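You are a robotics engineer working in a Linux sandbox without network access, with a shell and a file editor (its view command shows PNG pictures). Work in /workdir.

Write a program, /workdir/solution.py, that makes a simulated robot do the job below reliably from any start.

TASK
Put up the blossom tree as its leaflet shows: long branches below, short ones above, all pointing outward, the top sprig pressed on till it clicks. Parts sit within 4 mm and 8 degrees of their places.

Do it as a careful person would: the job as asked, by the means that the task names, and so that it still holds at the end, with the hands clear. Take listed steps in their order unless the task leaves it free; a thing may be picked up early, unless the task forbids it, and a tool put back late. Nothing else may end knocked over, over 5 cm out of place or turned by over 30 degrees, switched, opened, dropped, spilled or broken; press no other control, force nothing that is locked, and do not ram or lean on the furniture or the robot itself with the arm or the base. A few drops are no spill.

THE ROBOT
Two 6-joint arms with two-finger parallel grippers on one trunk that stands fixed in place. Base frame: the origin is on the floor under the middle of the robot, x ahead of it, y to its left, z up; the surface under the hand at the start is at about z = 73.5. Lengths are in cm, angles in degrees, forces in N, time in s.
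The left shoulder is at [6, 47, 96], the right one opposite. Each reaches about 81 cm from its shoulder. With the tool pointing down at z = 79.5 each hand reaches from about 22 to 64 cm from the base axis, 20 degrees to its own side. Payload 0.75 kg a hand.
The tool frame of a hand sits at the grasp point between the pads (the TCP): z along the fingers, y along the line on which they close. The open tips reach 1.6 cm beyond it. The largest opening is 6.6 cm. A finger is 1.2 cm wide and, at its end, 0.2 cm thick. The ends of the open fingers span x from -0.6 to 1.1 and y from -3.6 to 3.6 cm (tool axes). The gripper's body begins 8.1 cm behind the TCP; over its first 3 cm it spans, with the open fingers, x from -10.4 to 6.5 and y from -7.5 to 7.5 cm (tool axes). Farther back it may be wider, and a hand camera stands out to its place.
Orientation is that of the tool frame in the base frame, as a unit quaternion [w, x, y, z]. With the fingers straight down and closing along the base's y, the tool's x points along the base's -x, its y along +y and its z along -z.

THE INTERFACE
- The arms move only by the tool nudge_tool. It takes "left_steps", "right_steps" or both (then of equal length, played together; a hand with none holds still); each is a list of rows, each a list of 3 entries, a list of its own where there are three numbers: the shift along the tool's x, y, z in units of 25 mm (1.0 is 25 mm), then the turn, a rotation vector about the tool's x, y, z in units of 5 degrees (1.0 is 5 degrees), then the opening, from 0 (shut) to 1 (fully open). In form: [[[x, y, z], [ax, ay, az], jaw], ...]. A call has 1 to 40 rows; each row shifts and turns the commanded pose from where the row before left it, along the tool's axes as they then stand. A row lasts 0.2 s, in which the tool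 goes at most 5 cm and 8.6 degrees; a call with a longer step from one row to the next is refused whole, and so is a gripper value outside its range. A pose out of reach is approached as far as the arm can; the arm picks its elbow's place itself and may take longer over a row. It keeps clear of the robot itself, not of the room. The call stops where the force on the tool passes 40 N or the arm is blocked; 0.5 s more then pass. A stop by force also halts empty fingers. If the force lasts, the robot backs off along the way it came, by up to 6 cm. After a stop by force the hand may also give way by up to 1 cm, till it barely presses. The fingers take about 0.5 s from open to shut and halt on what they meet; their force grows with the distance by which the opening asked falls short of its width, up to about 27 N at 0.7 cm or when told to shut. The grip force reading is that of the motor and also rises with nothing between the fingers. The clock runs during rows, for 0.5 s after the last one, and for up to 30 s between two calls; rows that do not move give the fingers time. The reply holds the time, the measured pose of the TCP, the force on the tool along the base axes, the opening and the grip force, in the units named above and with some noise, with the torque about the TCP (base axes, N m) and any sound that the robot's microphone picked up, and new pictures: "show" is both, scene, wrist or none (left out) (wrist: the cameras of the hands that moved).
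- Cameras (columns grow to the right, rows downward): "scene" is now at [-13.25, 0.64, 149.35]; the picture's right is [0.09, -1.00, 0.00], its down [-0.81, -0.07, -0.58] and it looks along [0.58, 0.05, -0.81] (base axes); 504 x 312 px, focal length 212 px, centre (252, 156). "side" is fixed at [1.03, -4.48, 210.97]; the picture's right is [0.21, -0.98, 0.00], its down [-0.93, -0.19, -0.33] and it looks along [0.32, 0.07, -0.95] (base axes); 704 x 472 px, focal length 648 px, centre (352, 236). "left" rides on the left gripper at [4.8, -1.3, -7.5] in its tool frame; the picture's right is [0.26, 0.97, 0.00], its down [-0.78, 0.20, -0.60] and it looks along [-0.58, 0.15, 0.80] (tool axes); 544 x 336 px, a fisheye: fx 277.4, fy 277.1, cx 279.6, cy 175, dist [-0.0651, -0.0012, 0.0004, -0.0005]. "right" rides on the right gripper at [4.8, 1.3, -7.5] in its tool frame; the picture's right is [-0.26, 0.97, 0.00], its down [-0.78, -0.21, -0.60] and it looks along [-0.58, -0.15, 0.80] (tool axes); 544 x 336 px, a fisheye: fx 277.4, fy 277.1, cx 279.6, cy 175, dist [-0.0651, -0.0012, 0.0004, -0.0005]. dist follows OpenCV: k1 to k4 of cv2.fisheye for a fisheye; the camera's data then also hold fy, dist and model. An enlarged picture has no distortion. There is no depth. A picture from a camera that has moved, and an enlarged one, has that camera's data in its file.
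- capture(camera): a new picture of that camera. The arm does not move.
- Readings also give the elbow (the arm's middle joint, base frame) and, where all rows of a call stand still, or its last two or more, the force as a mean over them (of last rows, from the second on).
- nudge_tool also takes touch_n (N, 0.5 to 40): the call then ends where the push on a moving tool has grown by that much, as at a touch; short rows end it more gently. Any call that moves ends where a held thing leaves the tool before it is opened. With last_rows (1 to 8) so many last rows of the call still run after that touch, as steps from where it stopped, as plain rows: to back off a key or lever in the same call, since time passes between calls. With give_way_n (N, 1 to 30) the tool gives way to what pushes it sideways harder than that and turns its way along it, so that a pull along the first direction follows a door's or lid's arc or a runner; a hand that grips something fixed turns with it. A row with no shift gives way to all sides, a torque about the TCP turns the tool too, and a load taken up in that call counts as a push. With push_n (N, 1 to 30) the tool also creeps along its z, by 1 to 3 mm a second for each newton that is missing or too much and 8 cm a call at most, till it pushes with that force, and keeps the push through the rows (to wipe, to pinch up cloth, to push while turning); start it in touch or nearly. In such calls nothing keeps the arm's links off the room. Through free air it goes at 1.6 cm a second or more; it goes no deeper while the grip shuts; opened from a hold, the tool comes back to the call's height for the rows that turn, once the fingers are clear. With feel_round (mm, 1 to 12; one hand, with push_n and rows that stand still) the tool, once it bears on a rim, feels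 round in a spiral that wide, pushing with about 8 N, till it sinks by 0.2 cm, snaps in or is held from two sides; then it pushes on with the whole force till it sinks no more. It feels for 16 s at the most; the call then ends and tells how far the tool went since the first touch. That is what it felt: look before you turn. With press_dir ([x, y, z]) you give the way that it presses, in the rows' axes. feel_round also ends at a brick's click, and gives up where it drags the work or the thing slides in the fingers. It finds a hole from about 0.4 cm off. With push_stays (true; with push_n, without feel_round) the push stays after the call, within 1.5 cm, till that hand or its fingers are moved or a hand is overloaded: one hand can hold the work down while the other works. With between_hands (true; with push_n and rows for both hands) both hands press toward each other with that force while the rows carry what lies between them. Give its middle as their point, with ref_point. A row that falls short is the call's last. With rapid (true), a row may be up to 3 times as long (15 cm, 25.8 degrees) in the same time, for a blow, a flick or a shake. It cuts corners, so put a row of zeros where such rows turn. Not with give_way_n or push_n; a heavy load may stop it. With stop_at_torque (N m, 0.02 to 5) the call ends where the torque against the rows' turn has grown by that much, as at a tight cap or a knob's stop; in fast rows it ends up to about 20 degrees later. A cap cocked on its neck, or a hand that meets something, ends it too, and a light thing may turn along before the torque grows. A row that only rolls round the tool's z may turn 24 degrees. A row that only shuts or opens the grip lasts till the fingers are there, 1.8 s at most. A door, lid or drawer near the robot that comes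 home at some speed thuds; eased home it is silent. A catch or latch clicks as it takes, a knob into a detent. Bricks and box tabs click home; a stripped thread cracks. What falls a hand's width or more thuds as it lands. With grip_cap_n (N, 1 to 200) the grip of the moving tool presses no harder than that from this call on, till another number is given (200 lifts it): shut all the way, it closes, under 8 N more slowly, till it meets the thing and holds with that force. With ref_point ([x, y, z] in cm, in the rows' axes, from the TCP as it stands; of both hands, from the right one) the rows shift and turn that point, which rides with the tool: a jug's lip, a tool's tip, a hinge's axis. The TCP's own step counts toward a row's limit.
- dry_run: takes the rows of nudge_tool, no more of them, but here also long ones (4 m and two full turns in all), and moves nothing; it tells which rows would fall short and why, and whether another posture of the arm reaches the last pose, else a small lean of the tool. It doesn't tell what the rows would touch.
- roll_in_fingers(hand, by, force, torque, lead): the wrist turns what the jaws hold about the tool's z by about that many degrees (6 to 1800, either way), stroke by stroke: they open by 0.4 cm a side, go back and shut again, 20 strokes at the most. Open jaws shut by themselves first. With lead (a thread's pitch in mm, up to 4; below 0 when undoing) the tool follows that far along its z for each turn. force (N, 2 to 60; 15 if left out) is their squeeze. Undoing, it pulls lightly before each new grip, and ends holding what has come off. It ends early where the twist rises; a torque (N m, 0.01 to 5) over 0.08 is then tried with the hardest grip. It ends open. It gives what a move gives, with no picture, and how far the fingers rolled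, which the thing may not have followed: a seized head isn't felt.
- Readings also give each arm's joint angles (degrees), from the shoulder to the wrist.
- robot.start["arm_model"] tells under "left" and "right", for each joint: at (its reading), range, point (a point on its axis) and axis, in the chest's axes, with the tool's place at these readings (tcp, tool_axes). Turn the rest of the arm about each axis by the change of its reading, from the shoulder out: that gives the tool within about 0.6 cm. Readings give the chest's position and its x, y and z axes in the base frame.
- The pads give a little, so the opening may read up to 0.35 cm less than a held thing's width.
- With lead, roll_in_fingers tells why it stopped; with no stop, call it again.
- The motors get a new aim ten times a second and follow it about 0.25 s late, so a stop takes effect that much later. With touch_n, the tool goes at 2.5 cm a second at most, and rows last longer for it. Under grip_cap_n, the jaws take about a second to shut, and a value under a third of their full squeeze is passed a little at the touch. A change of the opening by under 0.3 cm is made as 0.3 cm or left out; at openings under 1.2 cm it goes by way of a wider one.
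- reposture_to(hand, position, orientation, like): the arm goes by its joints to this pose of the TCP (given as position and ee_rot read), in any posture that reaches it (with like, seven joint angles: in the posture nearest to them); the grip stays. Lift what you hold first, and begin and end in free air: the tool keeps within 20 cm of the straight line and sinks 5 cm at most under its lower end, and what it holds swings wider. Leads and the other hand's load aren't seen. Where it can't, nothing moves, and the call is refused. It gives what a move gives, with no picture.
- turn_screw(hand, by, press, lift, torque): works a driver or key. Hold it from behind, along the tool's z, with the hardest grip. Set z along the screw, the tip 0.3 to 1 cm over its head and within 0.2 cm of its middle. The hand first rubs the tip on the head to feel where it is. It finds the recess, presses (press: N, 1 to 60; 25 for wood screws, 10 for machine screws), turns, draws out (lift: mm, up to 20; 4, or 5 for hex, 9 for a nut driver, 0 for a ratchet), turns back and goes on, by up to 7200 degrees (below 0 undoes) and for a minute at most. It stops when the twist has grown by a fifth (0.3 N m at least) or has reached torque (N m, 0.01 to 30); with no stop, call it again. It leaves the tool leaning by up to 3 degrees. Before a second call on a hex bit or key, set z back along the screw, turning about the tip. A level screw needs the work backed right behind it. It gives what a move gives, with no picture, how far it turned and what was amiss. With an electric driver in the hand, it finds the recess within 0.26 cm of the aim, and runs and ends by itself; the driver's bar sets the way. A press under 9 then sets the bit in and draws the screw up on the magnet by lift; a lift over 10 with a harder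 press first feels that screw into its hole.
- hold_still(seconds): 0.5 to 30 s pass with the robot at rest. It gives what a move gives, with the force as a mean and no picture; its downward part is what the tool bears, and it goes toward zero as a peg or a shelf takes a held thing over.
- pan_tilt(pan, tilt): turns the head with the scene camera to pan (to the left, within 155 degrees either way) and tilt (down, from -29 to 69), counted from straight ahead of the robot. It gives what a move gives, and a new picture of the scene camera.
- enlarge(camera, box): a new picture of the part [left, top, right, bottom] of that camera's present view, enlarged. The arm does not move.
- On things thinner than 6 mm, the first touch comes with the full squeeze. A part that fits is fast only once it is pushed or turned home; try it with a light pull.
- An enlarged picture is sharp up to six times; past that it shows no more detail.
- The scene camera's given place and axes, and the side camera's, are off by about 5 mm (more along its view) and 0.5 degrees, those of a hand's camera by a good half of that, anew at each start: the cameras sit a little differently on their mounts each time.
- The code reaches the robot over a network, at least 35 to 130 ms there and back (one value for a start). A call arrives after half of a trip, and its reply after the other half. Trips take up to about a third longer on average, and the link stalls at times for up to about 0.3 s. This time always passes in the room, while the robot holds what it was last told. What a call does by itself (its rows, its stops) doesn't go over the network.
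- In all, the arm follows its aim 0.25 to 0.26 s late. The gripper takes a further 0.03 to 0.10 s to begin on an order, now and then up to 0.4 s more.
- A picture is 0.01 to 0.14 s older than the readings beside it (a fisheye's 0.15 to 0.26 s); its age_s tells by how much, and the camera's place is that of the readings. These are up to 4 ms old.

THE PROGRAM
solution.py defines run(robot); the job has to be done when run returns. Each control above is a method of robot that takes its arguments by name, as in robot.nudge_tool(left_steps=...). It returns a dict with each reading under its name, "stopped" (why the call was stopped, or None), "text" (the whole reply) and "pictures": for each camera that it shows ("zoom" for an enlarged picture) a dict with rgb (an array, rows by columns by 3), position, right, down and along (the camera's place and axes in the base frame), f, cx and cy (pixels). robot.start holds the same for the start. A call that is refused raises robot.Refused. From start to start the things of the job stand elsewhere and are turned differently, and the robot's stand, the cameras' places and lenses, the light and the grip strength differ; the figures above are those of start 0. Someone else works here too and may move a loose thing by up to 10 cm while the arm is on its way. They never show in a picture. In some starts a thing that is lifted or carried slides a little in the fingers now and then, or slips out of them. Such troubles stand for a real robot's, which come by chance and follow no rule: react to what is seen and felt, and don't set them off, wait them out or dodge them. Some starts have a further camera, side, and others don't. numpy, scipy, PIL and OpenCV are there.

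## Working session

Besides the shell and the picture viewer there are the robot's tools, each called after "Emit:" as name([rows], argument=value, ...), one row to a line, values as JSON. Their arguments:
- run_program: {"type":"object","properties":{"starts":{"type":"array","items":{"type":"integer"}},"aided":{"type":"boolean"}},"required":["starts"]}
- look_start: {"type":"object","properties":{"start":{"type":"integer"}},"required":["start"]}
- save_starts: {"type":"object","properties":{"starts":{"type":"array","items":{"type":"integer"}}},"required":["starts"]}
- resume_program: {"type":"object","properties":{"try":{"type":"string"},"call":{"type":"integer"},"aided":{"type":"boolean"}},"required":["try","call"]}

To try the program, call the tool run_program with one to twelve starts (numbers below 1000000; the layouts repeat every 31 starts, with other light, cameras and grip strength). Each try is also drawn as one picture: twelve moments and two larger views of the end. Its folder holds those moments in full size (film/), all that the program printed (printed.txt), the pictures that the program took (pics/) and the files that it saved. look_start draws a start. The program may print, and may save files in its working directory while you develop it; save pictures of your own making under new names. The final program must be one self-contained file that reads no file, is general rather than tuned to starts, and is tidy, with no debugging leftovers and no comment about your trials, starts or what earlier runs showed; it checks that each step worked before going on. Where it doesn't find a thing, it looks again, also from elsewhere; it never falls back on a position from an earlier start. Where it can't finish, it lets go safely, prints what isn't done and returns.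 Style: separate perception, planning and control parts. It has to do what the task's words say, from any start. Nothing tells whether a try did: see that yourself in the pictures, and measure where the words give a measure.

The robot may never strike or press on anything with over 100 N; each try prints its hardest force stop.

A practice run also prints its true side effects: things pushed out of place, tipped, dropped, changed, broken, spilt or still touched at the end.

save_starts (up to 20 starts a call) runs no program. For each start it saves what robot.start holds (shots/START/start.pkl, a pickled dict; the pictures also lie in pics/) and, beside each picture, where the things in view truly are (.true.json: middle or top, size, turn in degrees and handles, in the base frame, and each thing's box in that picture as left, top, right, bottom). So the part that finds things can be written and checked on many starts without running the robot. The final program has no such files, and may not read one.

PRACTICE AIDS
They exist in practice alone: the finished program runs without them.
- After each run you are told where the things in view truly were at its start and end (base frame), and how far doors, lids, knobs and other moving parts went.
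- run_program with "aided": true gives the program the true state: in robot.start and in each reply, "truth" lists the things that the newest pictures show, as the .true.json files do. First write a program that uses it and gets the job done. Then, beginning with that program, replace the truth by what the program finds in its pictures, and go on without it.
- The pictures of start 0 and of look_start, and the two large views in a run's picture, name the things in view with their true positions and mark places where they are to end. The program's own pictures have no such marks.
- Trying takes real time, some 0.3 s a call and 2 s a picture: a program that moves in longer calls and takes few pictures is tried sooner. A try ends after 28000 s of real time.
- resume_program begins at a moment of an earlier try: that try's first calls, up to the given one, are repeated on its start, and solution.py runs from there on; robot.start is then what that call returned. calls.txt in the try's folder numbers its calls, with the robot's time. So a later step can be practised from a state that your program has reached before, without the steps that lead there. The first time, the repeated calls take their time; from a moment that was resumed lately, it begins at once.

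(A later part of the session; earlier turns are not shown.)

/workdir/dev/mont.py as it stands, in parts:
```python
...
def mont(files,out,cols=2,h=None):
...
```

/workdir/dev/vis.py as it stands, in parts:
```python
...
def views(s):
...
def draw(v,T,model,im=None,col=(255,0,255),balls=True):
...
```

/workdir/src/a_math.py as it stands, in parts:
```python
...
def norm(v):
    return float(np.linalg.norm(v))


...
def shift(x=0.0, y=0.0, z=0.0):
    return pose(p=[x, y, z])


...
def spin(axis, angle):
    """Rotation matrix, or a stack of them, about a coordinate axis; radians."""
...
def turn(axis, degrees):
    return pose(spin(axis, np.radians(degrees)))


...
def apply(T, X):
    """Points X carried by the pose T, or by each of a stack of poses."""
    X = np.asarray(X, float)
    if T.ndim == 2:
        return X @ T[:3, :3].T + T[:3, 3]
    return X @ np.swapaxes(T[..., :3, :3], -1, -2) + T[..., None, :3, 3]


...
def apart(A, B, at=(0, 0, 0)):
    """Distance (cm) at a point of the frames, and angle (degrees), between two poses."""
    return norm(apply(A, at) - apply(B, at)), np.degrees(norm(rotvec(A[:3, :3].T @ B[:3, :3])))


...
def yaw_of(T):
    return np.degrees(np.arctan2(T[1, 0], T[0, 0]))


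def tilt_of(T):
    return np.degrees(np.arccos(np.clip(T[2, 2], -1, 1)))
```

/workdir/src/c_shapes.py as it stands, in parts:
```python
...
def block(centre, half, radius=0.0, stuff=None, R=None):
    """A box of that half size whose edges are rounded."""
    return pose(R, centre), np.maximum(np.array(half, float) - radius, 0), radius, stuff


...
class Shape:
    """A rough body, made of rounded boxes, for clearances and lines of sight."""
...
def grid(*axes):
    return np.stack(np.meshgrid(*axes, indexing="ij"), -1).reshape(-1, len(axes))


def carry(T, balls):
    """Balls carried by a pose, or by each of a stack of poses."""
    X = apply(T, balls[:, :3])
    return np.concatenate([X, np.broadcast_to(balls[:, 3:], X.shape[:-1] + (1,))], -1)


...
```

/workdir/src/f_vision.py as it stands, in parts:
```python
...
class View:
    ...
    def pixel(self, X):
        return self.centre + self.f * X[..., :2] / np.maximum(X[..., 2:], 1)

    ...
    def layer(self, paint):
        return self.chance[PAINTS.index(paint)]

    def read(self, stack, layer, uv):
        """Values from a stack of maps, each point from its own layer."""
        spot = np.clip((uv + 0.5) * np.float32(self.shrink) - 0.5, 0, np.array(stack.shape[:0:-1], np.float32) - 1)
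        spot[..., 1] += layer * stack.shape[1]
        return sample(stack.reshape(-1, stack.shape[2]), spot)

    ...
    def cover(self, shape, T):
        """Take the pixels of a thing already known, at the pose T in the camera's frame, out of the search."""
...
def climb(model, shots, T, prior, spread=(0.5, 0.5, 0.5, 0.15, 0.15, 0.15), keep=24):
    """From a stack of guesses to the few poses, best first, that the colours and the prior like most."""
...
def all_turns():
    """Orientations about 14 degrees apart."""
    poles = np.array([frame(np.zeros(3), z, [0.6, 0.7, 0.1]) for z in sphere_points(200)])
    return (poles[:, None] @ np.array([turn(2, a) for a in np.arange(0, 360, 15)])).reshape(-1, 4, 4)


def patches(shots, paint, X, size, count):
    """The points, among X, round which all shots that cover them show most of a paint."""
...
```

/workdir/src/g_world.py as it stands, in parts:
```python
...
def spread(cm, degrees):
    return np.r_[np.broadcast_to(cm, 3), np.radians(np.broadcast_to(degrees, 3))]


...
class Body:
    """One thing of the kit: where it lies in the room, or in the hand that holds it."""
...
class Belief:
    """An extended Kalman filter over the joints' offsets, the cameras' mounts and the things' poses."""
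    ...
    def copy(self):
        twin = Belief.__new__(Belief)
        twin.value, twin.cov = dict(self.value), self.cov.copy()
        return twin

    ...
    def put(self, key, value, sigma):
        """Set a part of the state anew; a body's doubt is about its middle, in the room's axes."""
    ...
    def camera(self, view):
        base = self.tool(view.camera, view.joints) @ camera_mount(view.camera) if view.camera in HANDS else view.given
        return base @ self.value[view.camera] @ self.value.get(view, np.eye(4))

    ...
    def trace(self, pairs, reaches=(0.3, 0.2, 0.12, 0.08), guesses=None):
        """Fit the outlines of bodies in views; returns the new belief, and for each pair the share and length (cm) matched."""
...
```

```bash
cd /workdir; cat src/g_world.py src/h_motion.py src/k_control.py
```

```text
from f_vision import *

DRIFT = np.radians(0.02)
SHOT_SLACK = np.r_[[0.02] * 3, [np.radians(0.05)] * 3]


def spread(cm, degrees):
    return np.r_[np.broadcast_to(cm, 3), np.radians(np.broadcast_to(degrees, 3))]


def twists(F, point):
    """How a point moves and turns for each small step of the frame F along and about its own axes."""
    R = F[:3, :3]
    return np.block([[R, np.cross(R.T, point - F[:3, 3]).T], [np.zeros((3, 3)), R]])


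class Body:
    """One thing of the kit: where it lies in the room, or in the hand that holds it."""

    def __init__(self, model):
        self.model, self.hand = model, None


class Belief:
    """An extended Kalman filter over the joints' offsets, the cameras' mounts and the things' poses."""

    def __init__(self):
        self.value, self.cov = {}, np.zeros((0, 0))
        for hand in HANDS:
            self.put(("joints", hand), np.zeros(6), np.radians([1.5, 1.5, 1.5, 2.5, 2.5, 2.5]))
            self.put(hand, np.eye(4), spread(0.3, 0.4))
        self.put("scene", np.eye(4), spread([0.5, 0.5, 1.0], 0.5))

    def copy(self):
        twin = Belief.__new__(Belief)
        twin.value, twin.cov = dict(self.value), self.cov.copy()
        return twin

    def span(self, key):
        first = 6 * list(self.value).index(key)
        return slice(first, first + 6)

    def put(self, key, value, sigma):
        """Set a part of the state anew; a body's doubt is about its middle, in the room's axes."""
        if key not in self.value:
            self.cov = np.pad(self.cov, (0, 6))
        self.value[key] = value
        at = self.span(key)
        self.cov[at], self.cov[:, at] = 0, 0
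        self.loosen(key, sigma)

    def loosen(self, key, sigma):
        at = self.span(key)
        self.cov[at, at] += np.diag(np.square(sigma))

    def drop(self, key):
        at = self.span(key)
        self.cov = np.delete(np.delete(self.cov, at, 0), at, 1)
        del self.value[key]

    def nudge(self, step):
        for key, s in zip(list(self.value), step.reshape(-1, 6)):
            T = self.value[key]
            if isinstance(key, Body):
                self.value[key] = moved(T, s, apply(T, key.model.shape.middle))
            else:
                self.value[key] = T + s if T.ndim == 1 else T @ pose(rot(s[3:]), s[:3])

    def tool(self, hand, joints):
        return forward(hand, joints[hand] + self.value["joints", hand])

    def camera(self, view):
        base = self.tool(view.camera, view.joints) @ camera_mount(view.camera) if view.camera in HANDS else view.given
        return base @ self.value[view.camera] @ self.value.get(view, np.eye(4))

    def place(self, body, joints):
        return self.value[body] if body.hand is None else self.tool(body.hand, joints) @ self.value[body]

    def sway(self, view, body):
        """How the body moves, about its middle and as the view's camera sees it, with each part of the state."""
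        middle, A = apply(self.place(body, view.joints), body.model.shape.middle), np.zeros((6, len(self.cov)))
        A[:, self.span(body)] = np.eye(6) if body.hand is None else np.kron(np.eye(2), self.tool(body.hand, view.joints)[:3, :3])
        for key in (view.camera, view):
            if key in self.value:
                A[:, self.span(key)] = -twists(self.camera(view), middle)
        for hand, sign in ((body.hand, 1), (view.camera, -1)):
            if hand in HANDS:
                A[:, self.span(("joints", hand))] += sign * jacobian(hand, view.joints[hand] + self.value["joints", hand], middle)
        return A

    def doubt(self, view, body):
        A = self.sway(view, body)
        return A @ self.cov @ A.T

    def trace(self, pairs, reaches=(0.3, 0.2, 0.12, 0.08), guesses=None):
        """Fit the outlines of bodies in views; returns the new belief, and for each pair the share and length (cm) matched."""
        new = self.copy()
        views = list(dict.fromkeys(view for view, _ in pairs))
        for view in views:
            new.put(view, np.eye(4), SHOT_SLACK)
        prior, total = np.linalg.inv(new.cov), np.zeros(len(new.cov))
        for round_, reach in enumerate([None] * bool(guesses) + list(reaches)):
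            marks = [None if reach is None else view.edges(body.model, inv(new.camera(view)) @ new.place(body, view.joints), round(max(2, reach * view.scale)))
                     for view, body in pairs]
            for _ in range(3):
                H, g, quality = prior.copy(), prior @ total, []
                for (view, body), mark in zip(pairs, marks):
                    C, T = new.camera(view), new.place(body, view.joints)
                    if mark is None:
                        goal, middle = C @ guesses[view, body], body.model.shape.middle
                        J, w = np.eye(6), spread(0.03, 0.3) ** -2
                        r = np.r_[apply(T, middle) - apply(goal, middle), rotvec(T[:3, :3] @ goal[:3, :3].T)]
                    else:
                        J, r, w, share = edge_terms(view, C, T, body.model, mark, reach)
                        quality.append(share)
                    A = new.sway(view, body)
                    H += A.T @ ((J.T * w) @ J) @ A
                    g += A.T @ ((J.T * w) @ r)
                step = -np.linalg.solve(H, g)
                new.nudge(step)
                total += step
        new.cov, new.surprise = np.linalg.inv(H), total @ prior @ total
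        for view in views:
            new.drop(view)
        return new, np.array(quality)


def edge_terms(view, C, T, model, mark, reach):
    """Slopes, residuals (cm) and weights of the edge points found for a body; and the share and length that match."""
    X, edge, normal, found, open_ = mark
    Y = apply(inv(C) @ T, X)
    r = ((view.pixel(Y) - edge) * normal).sum(1) * Y[:, 2] / view.f
    slope = np.c_[normal, -(normal * Y[:, :2]).sum(1) / Y[:, 2]] @ C[:3, :3].T
    J = np.c_[slope, np.cross((X - model.shape.middle) @ T[:3, :3].T, slope)]
    length, blur = 3.0 / view.scale, 1 / view.scale
    w = found * length / (0.02 ** 2 + (0.3 * blur) ** 2) / (1 + (r / max(0.4 * reach, 0.8 * blur)) ** 2) ** 2
    matched = (found & open_ & (np.abs(r) < max(CLOSE_ENOUGH, 0.8 * blur))).sum()
    return J, r, w, (matched / max(open_.sum(), 1), matched * length)
from c_shapes import *

RANDOM = np.random.default_rng(0)
SAFE_GAP = 2.0
LEVERS = np.array([50.0, 45.0, 40.0, 14.0, 20.0, 10.0])


class Setback(Exception):
    """A step did not go as planned; the job goes on from a fresh look."""


def travel(a, b):
    """Rough length, in cm, of the move between two sets of joint angles."""
    return np.linalg.norm((np.asarray(b) - a) * LEVERS, axis=-1)


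class Reach:
    """One arm, with what it carries, among obstacles."""

    def __init__(self, hand, things, opening, load=None, bounds=None):
        self.hand, self.things, self.bounds = hand, things, bounds
        self.shape = gripper(hand, opening)
        self.balls = self.shape.balls if load is None else np.r_[self.shape.balls, load]
        self.rear = self.balls[(self.balls[:, 2] > -14) & (np.hypot(*self.balls[:, :2].T) > 4.5)]

    def tool_gap(self, T, enough=SAFE_GAP):
        return clearance(self.things, carry(T, self.balls), enough)

    def arm_gap(self, q, enough=SAFE_GAP):
        links, rear = arm_balls(self.hand, q), carry(forward(self.hand, q), self.rear)
        between = np.linalg.norm(links[..., :-1, None, :3] - rear[..., None, :, :3], axis=-1)
        own = (between - links[..., :-1, None, 3] - rear[..., None, :, 3]).min((-1, -2))
        return np.minimum(clearance(self.things, links, enough), own)

    def gap(self, q, enough=SAFE_GAP):
        T = forward(self.hand, q)
        gap = np.minimum(self.tool_gap(T, enough), self.arm_gap(q, enough))
        return gap if self.bounds is None else np.minimum(gap, self.bounds(T))

    def route(self, start, goal):
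        """Joint-space waypoints from start to goal that keep clear of everything."""
        ends = np.array([start, goal])
        floors = self.gap(ends) - 0.1

        def free(a, b):
            if (min(abs(a[4]), abs(b[4])) < 0.2 or a[4] * b[4] < 0) and abs(a[3] - b[3]) > 0.2 + 1.6 * abs(a[4] - b[4]):
                return False
            q = np.linspace(a, b, 2 + int(travel(a, b) / 1.5))
            need = np.minimum(SAFE_GAP - 0.01, (floors + 0.1 * travel(q[:, None], ends)).min(1))
            return all((self.gap(q[part]) >= need[part]).all() for part in (slice(2, None, 5), slice(None)) if len(q[part]))

        if free(start, goal):
            return [start, goal]
        raised = [nearest_posture(self.hand, shift(z=up) @ forward(self.hand, q) @ shift(z=-back), q)
                  for up, back in ((6, 4), (0, 8), (14, 6), (10, 14)) for q in ends]
        trees = [[(start, None)], [(goal, None)]]
        for attempt in range(400):
            if attempt < len(raised):
                side, target = attempt % 2, raised[attempt]
            else:
                side = attempt % 2
                centre = raised[RANDOM.integers(len(raised))] if attempt % 3 else np.mean(raised[-2:], 0)
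                target = centre + RANDOM.normal(size=6) * RANDOM.choice([3, 8, 16]) / LEVERS
            if not in_range(target) or self.gap(target) < min(SAFE_GAP - 0.01, floors[side] + 0.5):
                continue
            links = [None, None]
            for s in (side, 1 - side):
                order = np.argsort(travel(np.array([node[0] for node in trees[s]]), target))
                links[s] = next((trees[s][i] for i in order[:2] if free(trees[s][i][0], target)), None)
            if links[0] and links[1]:
                return straighten(lineage(links[0])[::-1] + [target] + lineage(links[1]), free)
            for s in (0, 1):
                if links[s]:
                    trees[s].append((target, links[s]))
        return None

    def viewpoints(self, now, points, scenery, used=(), distance=(15, 24), rise=(25, 85), count=2500):
        """Postures, best first, from which the hand's camera sees the points, and from a new side."""
        target, mount = points.mean(0), camera_mount(self.hand)
        toward = (spin(2, RANDOM.uniform(-np.pi, np.pi, count)) @ spin(1, np.radians(RANDOM.uniform(*rise, count))))
        C = np.tile(np.eye(4), (count, 1, 1))
        C[:, :3, :3] = (toward @ spin(1, np.pi / 2) @ spin(2, RANDOM.uniform(-np.pi, np.pi, count))
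                        @ spin(0, RANDOM.uniform(-0.45, 0.15, count)) @ spin(1, RANDOM.uniform(-0.35, 0.35, count)))
        C[:, :3, 3] = target - toward[..., 0] * RANDOM.uniform(*distance, (count, 1))
        q = inverse(self.hand, C @ inv(mount)).reshape(-1, 6)
        side = np.repeat(-toward[..., 0], 2, 0)
        cost = travel(now, q) / 60 + 0.5 * (np.abs(q[:, 4]) < 0.3)
        for direction in used:
            cost += 3 * np.maximum(0.9 - np.arccos(np.clip(side @ direction, -1, 1)), 0)
        order = np.flatnonzero(in_range(q))
        order, found = order[np.argsort(cost[order])], []
        for part in np.array_split(order, 1 + len(order) // 150):
            found += list(part[self.gap(q[part]) > SAFE_GAP - 0.01]) if len(part) else []
            if len(found) >= 70:
                break
        if not found:
            return []
        T = forward(self.hand, q[found])
        seen = in_sight(scenery, (T @ mount)[:, :3, 3], points) & in_sight([(self.shape, np.eye(4))], mount[:3, 3], apply(inv(T), points))
        return list(q[found][np.argsort(cost[found] - 4 * seen.mean(1))[:4]])


def lineage(node):
    return [] if node is None else [node[0]] + lineage(node[1])


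def straighten(path, free):
    for last in range(len(path) - 1, 1, -1):
        if free(path[0], path[last]):
            return [path[0]] + straighten(path[last:], free)
    return path if len(path) < 3 else [path[0]] + straighten(path[1:], free)


def line(hand, q, goal, step=0.6):
    """Joint angles along the straight way of the tool from the posture q to the pose goal."""
    T = forward(hand, q)
    far, angle = apart(T, goal)
    path = [q]
    for t in np.linspace(0, 1, 2 + int(max(far / step, angle / 3)))[1:]:
        path.append(nearest_posture(hand, blend(T, goal, t), path[-1]))
from h_motion import *

FRICTION_BAND = np.radians([0.28, 0.5, 0.38, 0.25, 0.25, 0.2])
STIFFNESS = np.array([70.0, 500.0, 400.0, 22.0, 70.0, 12.0]) * 100


class Arm:
    """Drives one arm in joint space, allowing for the sag and friction of its soft joints."""

    def __init__(self, robot, hand, offset):
        self.robot, self.hand, self.offset = robot, hand, offset
        self.take(robot.start)
        self.aim, self.asked = self.read.copy(), min(self.opening, FULL_OPENING)
        self.sag = np.radians([0, -0.6, -0.4, 0, 0, 0])
        self.adrift = True

    def take(self, reply):
        """Keep a reply's readings; the joint readings are refined by the finer reading of the position."""
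        hand = self.hand
        q = np.radians(np.delete(reply[hand + "_joint angles"], 2))
        tcp = forward(hand, q)[:3, 3]
        J = jacobian(hand, q, tcp)[:3]
        self.read = q + J.T @ np.linalg.solve(J @ J.T + 400 * np.eye(3), reply[hand + "_position"] - tcp)
        self.opening, self.force = reply[hand + "_grip_width"], np.array(reply[hand + "_ft_force"])
        self.reply = reply

    @property
    def q(self):
        return self.read + self.offset()

    @property
    def tool(self):
        return forward(self.hand, self.q)

    def rows(self, aims, pace):
        """Rows of the robot's steps that lead the command through these joint angles."""
        rows, last = [], self.aim
        for aim in aims:
            count = 1 + int(np.abs(aim - last).max() / np.radians(11 * min(pace, 1)))
            while True:
                T = forward(self.hand, np.linspace(last, aim, count + 1))
                step = inv(T[:-1]) @ T[1:]
                turns = np.degrees(rotvec(step[:, :3, :3]))
                excess = max(np.linalg.norm(step[:, :3, 3], axis=1).max() / 4.0, np.linalg.norm(turns, axis=1).max() / 8.4) / pace
                if excess <= 1:
                    break
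                count = max(count + 1, int(count * excess))
            rows += [[(s[:3, 3] / 2.5).tolist(), (w / 5).tolist(), self.asked / FULL_OPENING] for s, w in zip(step, turns)]
            last = aim
        return rows

    def command(self, aims, pace=1.0, rest=0, **options):
        before = self.read
        rows = self.rows(list(aims) + [aims[-1]] * rest, pace)
        for first in range(0, len(rows), 40):
            self.take(self.robot.nudge_tool(**{self.hand + "_steps": rows[first:first + 40]}, **options))
            if self.reply["stopped"]:
                self.aim, self.adrift = self.read.copy(), True
                raise Setback(f"the {self.hand} arm stopped: {self.reply['stopped']}")
        self.aim = np.array(aims[-1])
        return self.read - before

    def follow(self, path, pace=1.0, rest=1, learn=True, corners=False):
        """Go through joint waypoints, the first being where the arm is; each joint is led by its friction."""
        path = np.array(path) - self.offset()
        steps = np.diff(path, axis=0)
        ahead = path[np.minimum(np.arange(len(steps)) + (1 if corners else 3), len(steps))] - path[:-1]
        ahead[-1] = path[-1] - path[max(len(path) - (2 if corners else 4), 0)]
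        sense = np.clip(ahead / np.radians(0.06), -1, 1)
        aims = list(path[1:] + self.sag + sense * FRICTION_BAND)
        if corners:
            aims = [aim for aim in aims for _ in range(2)][:-1]
        moved = self.command(aims, pace, rest)
        if learn:
            sliding = (np.abs(moved) > np.radians(0.3)) & (np.abs(sense[-1]) == 1)
            self.sag = np.where(sliding, self.aim - self.read - sense[-1] * FRICTION_BAND, self.sag)

    def settle(self, goal, point=(0, 0, 0), tolerance=0.07, tries=6):
        """Correct the joints one by one until a point of the tool is where the goal pose has it."""
        for _ in range(tries):
            far, angle = apart(self.tool, goal, point)
            if far < tolerance and angle < 12 * tolerance:
                break
            at = apply(self.tool, point)
            weight = np.array([1, 1, 1, 5, 5, 5.0])
            J = jacobian(self.hand, self.q, at) * weight[:, None]
            error = np.r_[apply(goal, point) - at, rotvec(goal[:3, :3] @ self.tool[:3, :3].T)] * weight
            step = np.linalg.solve(J.T @ J + np.diag([30, 60, 40, 0.5, 2, 0.5]), J.T @ error)
            step[np.abs(step) * np.linalg.norm(J, axis=0) < 0.2 * tolerance] = 0
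            sense, lead = np.sign(step), self.aim - self.read - self.sag
            lead = np.where(sense * lead > FRICTION_BAND, lead, sense * FRICTION_BAND)
            moved = self.command([self.read + self.sag + lead + step], rest=1)
            sliding = (moved * sense > np.radians(0.08))
            self.sag = np.where(sliding, self.aim - self.read - sense * FRICTION_BAND, self.sag)
        return apart(self.tool, goal, point)[0]

    def grip(self, opening, rest=2):
        self.asked = min(opening, FULL_OPENING)
        self.command([self.aim], rest=rest)

    def anchor(self, q=None):
        """Make the robot's command agree with ours again; only in free air."""
        self.aim = self.aim if q is None else q - self.offset() + self.sag
        T, angles = forward(self.hand, self.aim), np.degrees(self.aim).tolist()
        quaternion = np.roll(Rotation.from_matrix(T[:3, :3]).as_quat(), 1)
        self.take(self.robot.reposture_to(hand=self.hand, position=T[:3, 3].tolist(), orientation=quaternion.tolist(),
                                          like=angles[:2] + [0.0] + angles[2:]))
        self.adrift = False
```

```bash
cd /workdir; cat dev/data.py dev/vis.py dev/mont.py; cat solution.py
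```

```text
import pickle,glob,sys; sys.path.insert(0,'/workdir/src'); sys.path.insert(0,'/workdir/dev')
import numpy as np, cv2
def load(s):
    f=sorted(glob.glob(f'/workdir/runs/0[01][0-9]_start{s}/data.pkl'))[-1]; D=pickle.load(open(f,'rb'))
    for v in D['views']: v['pic']['rgb']=cv2.imdecode(v.pop('png'),1)
    return D
def mosaic(D):
    T=[v['pic'] for v in D['views'] if v['name']=='tile']; f=T[0]['f']
    lo=np.min([[-p['cx'],-p['cy']] for p in T],0); hi=np.max([[p['rgb'].shape[1]-p['cx'],p['rgb'].shape[0]-p['cy']] for p in T],0)
    size=tuple(np.floor(hi-lo).astype(int)); out=np.zeros(size[::-1]+(3,),np.uint8)
    for p in T:
        k=f/p['f']; M=np.array([[k,0,-lo[0]-k*p['cx']+.5*k-.5],[0,k,-lo[1]-k*p['cy']+.5*k-.5]])
        cv2.warpAffine(p['rgb'],M,size,out,cv2.INTER_LINEAR,cv2.BORDER_TRANSPARENT)
    return {**T[0],'rgb':out,'cx':-lo[0],'cy':-lo[1]}
import sys; sys.path.insert(0,'/workdir/dev')
from data import *
from g_world import *
from mont import mont
import time
np.set_printoptions(precision=2,suppress=True,linewidth=170)
def views(s):
    D=load(s); tint={}
    for v in D['views']:
        t=board_tint(v['pic']['rgb'])
        if t is not None: tint.setdefault(v['cam'],[]).append(t)
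    tint={k:np.median(x,0) for k,x in tint.items()}
    m=mosaic(D); D['S']=View(m,'scene',tint['scene'],98,None); D['V']=[]
    for v in D['views']:
        if v['cam']!='scene': D['V'].append(v); v['tint']=tint[v['cam']]
    return D
def mk(v):
    w=View(v['pic'],v['cam'],v['tint'],norm(v['pic']['position']-v['centre']),v['q']); w.name=v['name']; w.at=v['centre']; return w
PAL=np.array([[30,70,130],[160,160,160],[0,230,255],[80,230,80],[20,120,60],[200,80,20],[120,180,255],[190,220,235],[60,20,90],[40,40,40],[255,255,255],[255,0,255]],np.float32)
def classes(v): return np.einsum('khw,kc->hwc',v.chance,PAL).astype(np.uint8)
def draw(v,T,model,im=None,col=(255,0,255),balls=True):
    if im is None: im=v.rgb[:,:,::-1].copy()
    X=model.outline(inv(T)[:3,3],3/v.scale)[0]; Y=apply(T,X); Y=Y[Y[:,2]>3]
    for u in v.pixel(Y): cv2.circle(im,(int(round(u[0])),int(round(u[1]))),0,col,-1)
    for p in model.shape.pieces:
        if p[3]=='bloom' and balls:
            c=apply(T,p[0][:3,3])
            if c[2]>3: cv2.circle(im,v.pixel(c).round().astype(int).tolist(),int(p[2]*v.f/c[2]),col,1)
    return im
import sys, cv2, numpy as np
def mont(files,out,cols=2,h=None):
    ims=[cv2.imread(f) if isinstance(f,str) else f for f in files]
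    if h: ims=[cv2.resize(i,(int(i.shape[1]*h/i.shape[0]),h),interpolation=cv2.INTER_AREA if h<i.shape[0] else cv2.INTER_CUBIC) for i in ims]
    H=max(i.shape[0] for i in ims); W=max(i.shape[1] for i in ims)
    rows=(len(ims)+cols-1)//cols
    M=np.zeros((rows*H,cols*W,3),np.uint8)
    for k,i in enumerate(ims):
        r,c=divmod(k,cols); M[r*H:r*H+i.shape[0],c*W:c*W+i.shape[1]]=i
    cv2.imwrite(out,M)
if __name__=='__main__':
    mont(sys.argv[4:],sys.argv[1],int(sys.argv[2]),int(sys.argv[3]) or None)
import sys,os; sys.path.insert(0,'/workdir/dev'); sys.path.insert(0,'/workdir/src')
import numpy as np, pickle, time
from k_control import *
def fish(p,X):
    r=np.hypot(X[...,0],X[...,1]); th=np.arctan2(r,X[...,2]); k=p['dist']
    s=th*(1+k[0]*th**2+k[1]*th**4)/np.maximum(r,1e-9)
    return np.stack([p['cx']+p['f']*X[...,0]*s,p['cy']+p['fy']*X[...,1]*s],-1)
def run(robot):
    np.set_printoptions(precision=2,suppress=True,linewidth=160)
    t0=time.time(); D=[]; A={h:Arm(robot,h,lambda:np.zeros(6)) for h in HANDS}
    LOG=[]; orig=Arm.command
    def cmd(self,aims,pace=1.0,rest=0,**o):
        b=(self.aim.copy(),self.read.copy()); out=orig(self,aims,pace,rest,**o); LOG.append((self.hand,len(aims),b[0],b[1],self.aim.copy(),self.read.copy(),self.reply['time_s'])); return out
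    Arm.command=cmd
    def keep(r,cam,name,**k):
        z=dict(r['pictures']['zoom']); rgb=z.pop('rgb'); f=f'v{len(D):03d}.npy'; 
        D.append(dict(cam=cam,name=name,pic=z,png=cv2.imencode('.png',rgb)[1],q={h:A[h].read.copy() for h in HANDS},open={h:A[h].opening for h in HANDS},**k))
    park={h:inverse(h,frame([30,46*SIDE[h],110],[.2,0,-1],[-1,0,0]))[0] for h in HANDS}
    for h in HANDS:
        A[h].anchor(); A[h].follow([A[h].q,nearest_posture(h,shift(z=max(0,108-A[h].tool[2,3]))@A[h].tool,A[h].q),park[h]],corners=True)
    r=robot.pan_tilt(pan=-3,tilt=50); sc=r['pictures']['scene']; truth=r['truth']
    if isinstance(truth,dict): truth=truth['things']
    C=pose(np.c_[sc['right'],sc['down'],sc['along']],sc['position'])
    X=apply(inv(C),grid([22,82],[-48,40],[74,84])); uv=X[:,:2]/X[:,2:]*sc['f']+[sc['cx'],sc['cy']]; lo=np.maximum(uv.min(0),0).astype(int); hi=np.minimum(uv.max(0),[504,312]).astype(int)
    n=np.ceil((hi-lo)/[104,64]).astype(int)
    for x in np.linspace(lo[0],hi[0]-105,n[0]).astype(int):
        for y in np.linspace(lo[1],hi[1]-65,n[1]).astype(int):
            keep(robot.enlarge(camera='scene',box=[int(x),int(y),int(x+105),int(y+65)]),'scene','tile')
    things=[(Shape([block([0,0,0],[200,200,5])]),shift(50,0,69.4))]; T=[]
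    for t in truth:
        c=np.array(t['centre']); nm=t['name']
        if 'board' in nm: things.append((Shape([block([20,0,0],[10,22,27])]),pose(None,c)))
        elif 'leaflet' in nm: pass
        elif 'pot' in nm: things.append((Shape([block([0,0,0],[6,6,3])]),pose(spin(2,np.radians(t['yaw'])),c))); T.append(t)
        elif 'trunk' in nm: things.append((Shape([ball([0,0,0],9)]),pose(None,c))); T.append(t)
        else: things.append((Shape([ball([0,0,0],5.5)]),pose(None,c))); T.append(t)
    acc=[]
    for h in HANDS:
        a=A[h]; o=OTHER[h]; th=things+[(gripper(o,6.6),A[o].tool)]
        R=Reach(h,th,6.6)
        mine=[t for t in T if t['centre'][1]*SIDE[h]>-1 or 'pot' in t['name'] or 'trunk' in t['name']]
        mine.sort(key=lambda t:-t['centre'][1]*SIDE[h])
        for t in mine:
            c=np.array(t['centre']); used=[]; big='trunk' in t['name'] or 'pot' in t['name']; stand=t['tilt']<5 and 'branch' in t['name']
            for k in range(4 if stand else 2 if 'pot' in t['name'] else 3):
                pts=c+RANDOM.normal(size=(8,3))*[3,3,0]+[0,0,2]; pts+=c+[0,0,1]-pts.mean(0)
                for q in R.viewpoints(a.q,pts,things[:1],used,distance=(22,30) if big else (18,25),rise=(20,85)):
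                    path=R.route(a.q,q)
                    if path: break
                else: print('no view',t['name']); continue
                a.follow(path,corners=True,rest=2)
                if np.abs(a.q-q).max()>.1: print('posture off',np.degrees(a.q-q),np.degrees(q),np.degrees(path[0]))
                if k==0 and len(acc)<30 and 'long' not in t['name']:
                    goal=forward(h,q); e0=apart(a.tool,goal)[0]; ts=a.reply['time_s']; e1=a.settle(goal); acc.append([e0,e1,apart(a.tool,goal)[1],a.reply['time_s']-ts])
                Cm=a.tool@camera_mount(h); used.append(unit(Cm[:3,3]-c)); xc=apply(inv(Cm),c); rad=11 if big else 8.5
                ring=apply(frame(xc,xc,[1,0,0]),np.c_[np.cos(np.arange(8)*np.pi/4),np.sin(np.arange(8)*np.pi/4),np.zeros(8)]*rad)
                uv=fish(robot.start['pictures'][h],ring); box=np.r_[np.maximum(uv.min(0),0),np.minimum(uv.max(0),[544,336])].astype(int).tolist()
                r=robot.enlarge(camera=h,box=box); a.take(r) if h+'_position' in r else None
                keep(r,h,t['name'],centre=c,box=box)
        p=R.route(a.q,park[h]); a.follow(p,corners=True)
    pickle.dump(dict(views=D,log=LOG,truth=truth,scene={k:v for k,v in sc.items()}),open('data.pkl','wb'))
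    print(len(D),'views',round(time.time()-t0),'s wall',round(time.process_time()),'cpu')
```

```bash
cd /workdir; cat > /tmp/t.py <<'E'
from vis import *
D=views(13)
for t in D['truth']: print({k:(v if k!='boxes' else '') for k,v in t.items()})
print([(v['cam'],v['name'][:14],v['pic']['rgb'].shape[:2],round(v['pic']['f'])) for v in D['V']])
S=D['S']; print(S.size,S.scale)
cv2.imwrite('/tmp/a.png',S.rgb[:,:,::-1])
E
cd dev; python /tmp/t.py 2>&1 | cut -c1-2500 || true; export PYTHONPATH=/workdir/dev:/workdir/src; python /tmp/t.py | cut -c1-2500
```

```text
Traceback (most recent call last):
  File "/tmp/t.py", line 1, in <module>
    from vis import *
ModuleNotFoundError: No module named 'vis'Traceback (most recent call last):
  File "/tmp/t.py", line 1, in <module>
    from vis import *
  File "/workdir/dev/vis.py", line 2, in <module>
    from data import *
  File "/workdir/dev/data.py", line 2, in <module>
    import numpy as np, cv2
ModuleNotFoundError: No module named 'cv2'
```

View /tmp/a.png

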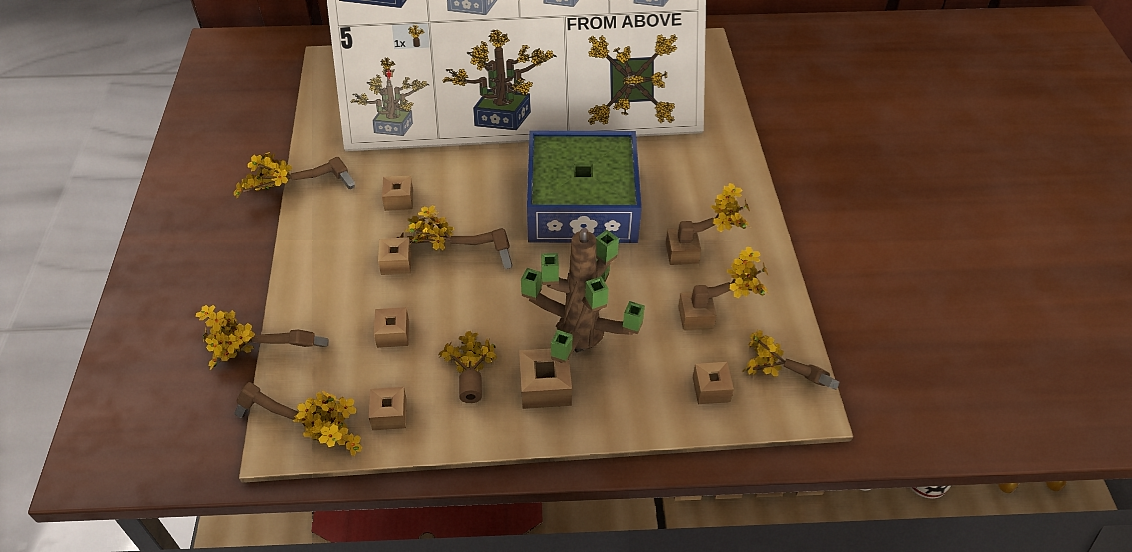

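```bash
cd /workdir; cat > /tmp/t.py <<'E'
from vis import *
D=views(13)
mont([v['pic']['rgb'][:,:,::-1].copy() for v in [D['V'][i] for i in (0,4,7,10,12,13,15,18,20,23,27,34)]],'/tmp/b.png',4,340)
E
dev/py /tmp/t.py
```

```text
(no output)
```

View /tmp/b.png

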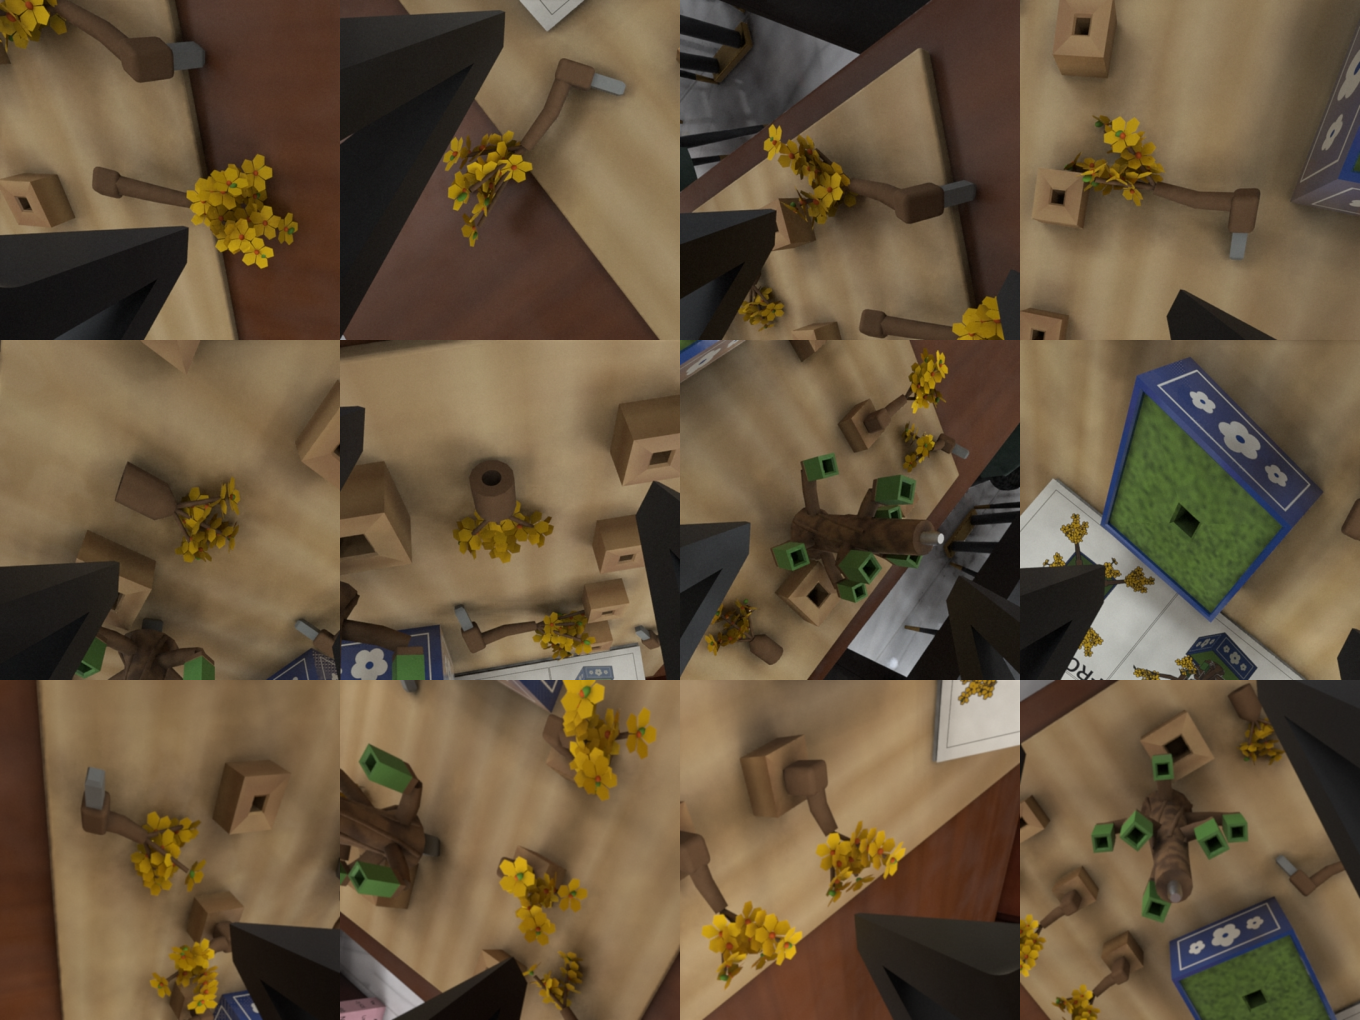

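```bash
cd /workdir; cat > dev/s1.py <<'E'
from vis import *
def placed(xyzyaw):
    a=np.asarray(xyzyaw,float); T=np.tile(np.eye(4),(len(a),1,1)); T[:,:3,:3]=spin(2,np.radians(a[:,3])); T[:,:3,3]=a[:,:3]; return T
def find_board(view,C):
    hx,hy=BOARD_HALF; t=np.linspace(0,1,14)
    rim=np.r_[np.c_[-hx+0*t,-hy+2*hy*t],np.c_[-hx+50*t,hy+0*t],np.c_[-hx+50*t,-hy+0*t]]
    out=np.repeat([[-1,0],[0,1],[0,-1]],14,0)
    X=np.r_[np.c_[rim-1.0*out,np.zeros(42)],np.c_[rim+1.2*out,np.full(42,-.9)]]
    m=cv2.GaussianBlur(view.layer('board')-view.layer('table')-view.layer('bark'),(0,0),.7*view.scale*view.shrink)
    T=placed(grid(np.arange(48,74,.7),np.arange(-18,14,.7),[BOARD_TOP],np.arange(-6,6.1,1.5)))
    v=view.read(m[None],0,view.pixel(apply(inv(C)@T,X)))
    s=v[:,:42].mean(1)-v[:,42:].mean(1)
    return T[s.argmax()],s.max()
if __name__=='__main__':
  ims=[]
  for s in (13,4,10,12,16,17,19):
    D=views(s); S=D['S']; B=Belief(); t=time.time()
    Tb,sc=find_board(S,S.given); t1=time.time()-t
    b=Body(BOARD); B.put(b,Tb,spread([1,1,.02],[.02,.02,1]))
    B2,q=B.trace([(S,b)],reaches=(1,.6,.3,.2)); t2=time.time()-t
    print(s,Tb[:2,3],round(yaw_of(Tb),1),round(sc,2),'|',B2.value[b][:2,3],round(yaw_of(B2.value[b]),1),q,round(t1,2),round(t2,2),B2.value['scene'][:3,3])
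    im=draw(S,inv(B2.camera(S))@B2.value[b],BOARD); ims.append(im)
  cv2.imwrite('/tmp/a.png',ims[0])
E
dev/py dev/s1.py
```

```text
13 [59.9 -1.2] 1.5 1.43 | [59.75 -1.38] 1.4 [[  0.7  328.96]] 0.09 0.22 [-0.05  0.07  0.55]
4 [66.2 -8.2] 1.5 1.17 | [66.4  -8.14] 0.8 [[  0.6  276.64]] 0.07 0.17 [ 0.02  0.01 -0.23]
10 [55.7 -0.5] 0.0 1.41 | [55.61 -0.27] -0.2 [[  0.68 302.62]] 0.06 0.14 [0.06 0.02 0.24]
12 [55.7 -4.7] 1.5 1.49 | [56.21 -4.77] 1.0 [[  0.65 305.2 ]] 0.08 0.3 [-0.01  0.24  0.32]
16 [60.6 -4. ] -3.0 1.34 | [60.82 -4.48] -2.3 [[  0.67 299.58]] 0.07 0.2 [-0.12  0.14  0.27]
17 [59.2 -2.6] 3.0 1.41 | [59.71 -2.36] 2.4 [[  0.67 317.32]] 0.06 0.13 [ 0.06  0.05 -0.56]
19 [61.3 -8.2] 1.5 1.37 | [62.11 -8.04] 1.5 [[  0.62 286.18]] 0.07 0.15 [ 0.05  0.16 -0.49]
```

View /tmp/a.png

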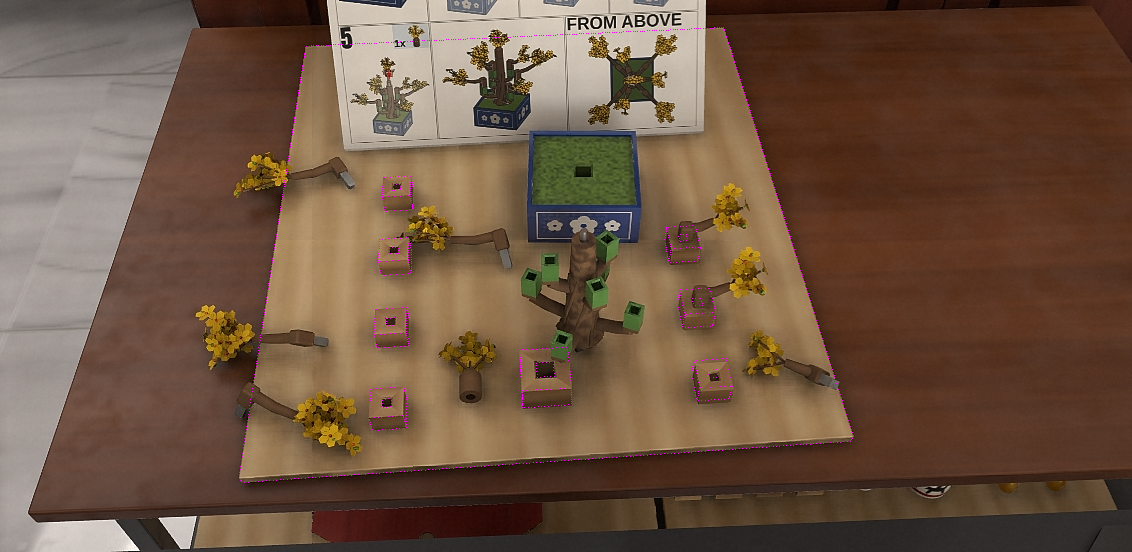

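```bash
cd /workdir; cat > dev/s2.py <<'E'
from s1 import *
def floor_gap(model,T,board):
    b=carry(inv(board)@T,model.shape.balls)
    on=(np.abs(b[...,0])<BOARD_HALF[0])&(np.abs(b[...,1])<BOARD_HALF[1])
    return (b[...,2]-b[...,3]+np.where(on,0,.9)).min(-1)
def rest(model,turns,spot,eye,board):
    """poses with the heart on the ray from eye through spot, resting on the board"""
    T=turns.copy(); b=carry(T,model.shape.balls); h=apply(T,[model.heart])[:,0]
    z=BOARD_TOP-(b[...,2]-b[...,3]).min(-1)+h[:,2]
    T[:,:3,3]=eye+(spot-eye)*((z-eye[2])/(spot[2]-eye[2]))[:,None]-h
    return T
def survey(D,show=True):
    S=D['S']; B=Belief(); Tb,_=find_board(S,S.given)
    b=Body(BOARD); B.put(b,Tb,spread([1,1,.02],[.02,.02,1])); B,q=B.trace([(S,b)],reaches=(1,.6,.3,.2)); bodies=[b]
    Tb=B.value[b]; C=B.camera(S); shots=[(S,C)]; eye=C[:3,3]
    leaf=Shape([block([20.5,0,13],[10,21.5,14])])
    def field(z):
        X=grid(np.arange(-36,20,.5),np.arange(-42,42,.5),[z-BOARD_TOP]); X=X[(X[:,0]<10)|(np.abs(X[:,1])>22)]; return apply(Tb,X)
    t=time.time()
    spot=patches(shots,'moss',field(BOARD_TOP+5),3,1)[0]
    T=placed(grid(spot[0]+np.arange(-2,2.1,.5),spot[1]+np.arange(-2,2.1,.5),[BOARD_TOP],np.arange(-45,45,5)))
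    T,sc=climb(POT,shots,T,lambda T:0,(.5,.5,0,0,0,.1),keep=15)
    p=Body(POT); B.put(p,T[0],spread([.5,.5,.03],[.1,.1,4])); B,q=B.trace([(S,p)],reaches=(.6,.3,.2)); bodies.append(p)
    print('pot',sc,q,apart(T[0],B.value[p]),round(time.time()-t,2)); t=time.time()
    S.cover(POT.shape,inv(C)@B.value[p])
    spots=patches(shots,'socket',field(BOARD_TOP+9),.8,6); spot=np.median(spots,0)
    g=np.arange(-3,3.1,1); T0=rest(TRUNK,np.array([turn(2,a) for a in range(0,360,8)]),spot,eye,Tb); T1=rest(TRUNK,all_turns()[np.abs(all_turns()[:,2,2])<.6],spot,eye,Tb)
    T=np.concatenate([shift(x,y)@T0 for x,y in grid(g,g)]+[shift(x,y)@T1 for x,y in grid(g[1::2],g[1::2])])
    T,sc=climb(TRUNK,shots,T,lambda T:-3*np.abs(floor_gap(TRUNK,T,Tb)))
    k=Body(TRUNK); B.put(k,T[0],spread(.5,6)); B,q=B.trace([(S,k)],reaches=(.4,.3,.2)); bodies.append(k)
    tr=[x for x in D['truth'] if 'trunk' in x['name']][0]; Tk=B.value[k]
    print('trunk',len(spots),sc,q,np.round(apart(T[0],Tk),1),apply(Tk,[0,0,8.35])-tr['centre'],round(yaw_of(Tk)),tr['yaw'],round(tilt_of(Tk)),tr['tilt'],round(time.time()-t,2)); t=time.time()
    S.cover(TRUNK.shape,inv(C)@B.value[k])
    for spot in patches(shots,'bloom',field(BOARD_TOP+2),1.4,12):
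        res=[]
        for m in (LONG,SHORT,SPRIG):
            T=rest(m,all_turns(),spot,eye,Tb)
            T,sc=climb(m,shots,T,lambda T:-2*np.abs(floor_gap(m,T,Tb))); res.append((sc[0],m,T[0]))
        sc,m,T=max(res,key=lambda r:r[0]); x=Body(m); B.put(x,T,spread(.5,10)); bodies.append(x)
        tr=min([x for x in D['truth'] if 'branch' in x['name'] or 'sprig' in x['name']],key=lambda t:norm(apply(T,m.shape.middle)-t['centre']))
        print('  ',spot,m.name,np.array([r[0] for r in res]),round(tilt_of(T)),round(yaw_of(T)),'|',tr['name'],tr['tilt'],tr['yaw'],round(time.time()-t,1)); t=time.time()
    im=None
    for x in bodies[1:]: im=draw(S,inv(C)@B.value[x],x.model,im)
    return B,bodies,im
if __name__=='__main__':
  for s in map(int,sys.argv[1:]):
    print('start',s); D=views(s); B,bodies,im=survey(D); cv2.imwrite(f'/tmp/s{s}.png',im)
E
dev/py dev/s2.py 13 19
```

```text
start 13
pot [57.99 22.98] [[  0.9  106.84]] (0.0518154808505162, np.float64(0.9541574502138781)) 0.43
trunk 6 [12.86  2.49 -0.01 -2.1 ] [[  0.81 114.65]] [0.2 1. ] [-0.43  0.31  0.2 ] -160 -159.0 0 0 0.79
   [32.26 17.95 76.4 ] short [4.25 5.03 3.82] 89 106 | long branch 28 -119.0 0.6
   [42.01 28.19 76.4 ] short [5.57 6.22 6.1 ] 21 36 | long branch 42 69.0 0.2
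   [ 47.27 -22.69  76.4 ] sprig [2.16 2.64 2.93] 53 174 | short branch 1 -88.0 0.2
   [64.53 27.75 76.4 ] sprig [4.   5.38 6.26] 60 108 | long branch 78 125.0 0.2
   [39.08  5.11 76.4 ] sprig [0.18 1.69 2.81] 94 91 | top sprig 92 92.0 0.2
   [ 37.27 -22.94  76.4 ] sprig [-0.05  1.43  2.05] 24 -3 | short branch 127 86.0 0.2
   [ 56.27 -22.47  76.4 ] sprig [2.07 2.26 2.98] 48 -23 | short branch 1 -88.0 0.2
   [54.99  9.01 76.4 ] short [0.36 2.18 2.05] 54 150 | long branch 55 97.0 0.2
   [45.47 29.78 76.4 ] short [4.5  4.62 3.79] 87 -79 | long branch 42 69.0 0.2
   [29.32 15.37 76.4 ] short [4.1  4.82 3.77] 79 48 | long branch 28 -119.0 0.2
   [68.   28.84 76.4 ] short [3.27 3.76 3.69] 60 175 | long branch 78 125.0 0.2
   [ 50.8  -23.61  76.4 ] sprig [1.96 2.35 2.94] 64 23 | short branch 1 -88.0 0.2
start 19
pot [60.03 55.   15.34 13.38] [[  0.86 103.13]] (0.09013048736933132, np.float64(2.387568233245793)) 0.35
trunk 6 [-19.93 -22.15 -24.   -25.37] [[ 0.18 25.86]] [0.3 1.5] [-0.68  0.26  1.46] 82 -65.0 45 99 0.7
   [42.86 20.97 76.4 ] sprig [4.67 4.38 4.74] 10 -170 | long branch 57 44.0 0.4
   [35.88 20.29 76.4 ] sprig [3.91 5.87 7.26] 63 -58 | long branch 58 116.0 0.2
   [58.54 14.37 76.4 ] short [3.62 4.04 3.07] 95 -129 | long branch 2 92.0 0.2
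   [68.03 14.62 76.4 ] long [3.67 3.66 3.06] 39 -83 | long branch 2 92.0 0.2
   [ 45.35 -17.47  76.4 ] sprig [-0.68  0.98  2.29] 33 46 | top sprig 92 -148.0 0.2
   [ 50.11 -27.36  76.4 ] sprig [-1.19  1.08  1.91] 31 21 | short branch 127 108.0 0.2
   [46.32 22.56 76.4 ] long [4.6  3.89 4.42] 79 -9 | long branch 57 44.0 0.2
   [ 33.64 -28.78  76.4 ] sprig [ 0.55 -0.52  2.7 ] 64 -156 | short branch 87 128.0 0.2
   [ 55.32 -35.72  76.4 ] sprig [2.34 2.95 5.66] 74 -129 | short branch 125 -100.0 0.2
   [39.4  19.38 76.4 ] sprig [3.54 4.92 5.  ] 5 157 | long branch 57 44.0 0.2
   [62.01 15.46 76.4 ] short [2.74 4.05 2.85] 96 -128 | long branch 2 92.0 0.2
   [71.51 15.71 76.4 ] short [2.93 3.9  3.07] 103 -167 | long branch 2 92.0 0.2
```

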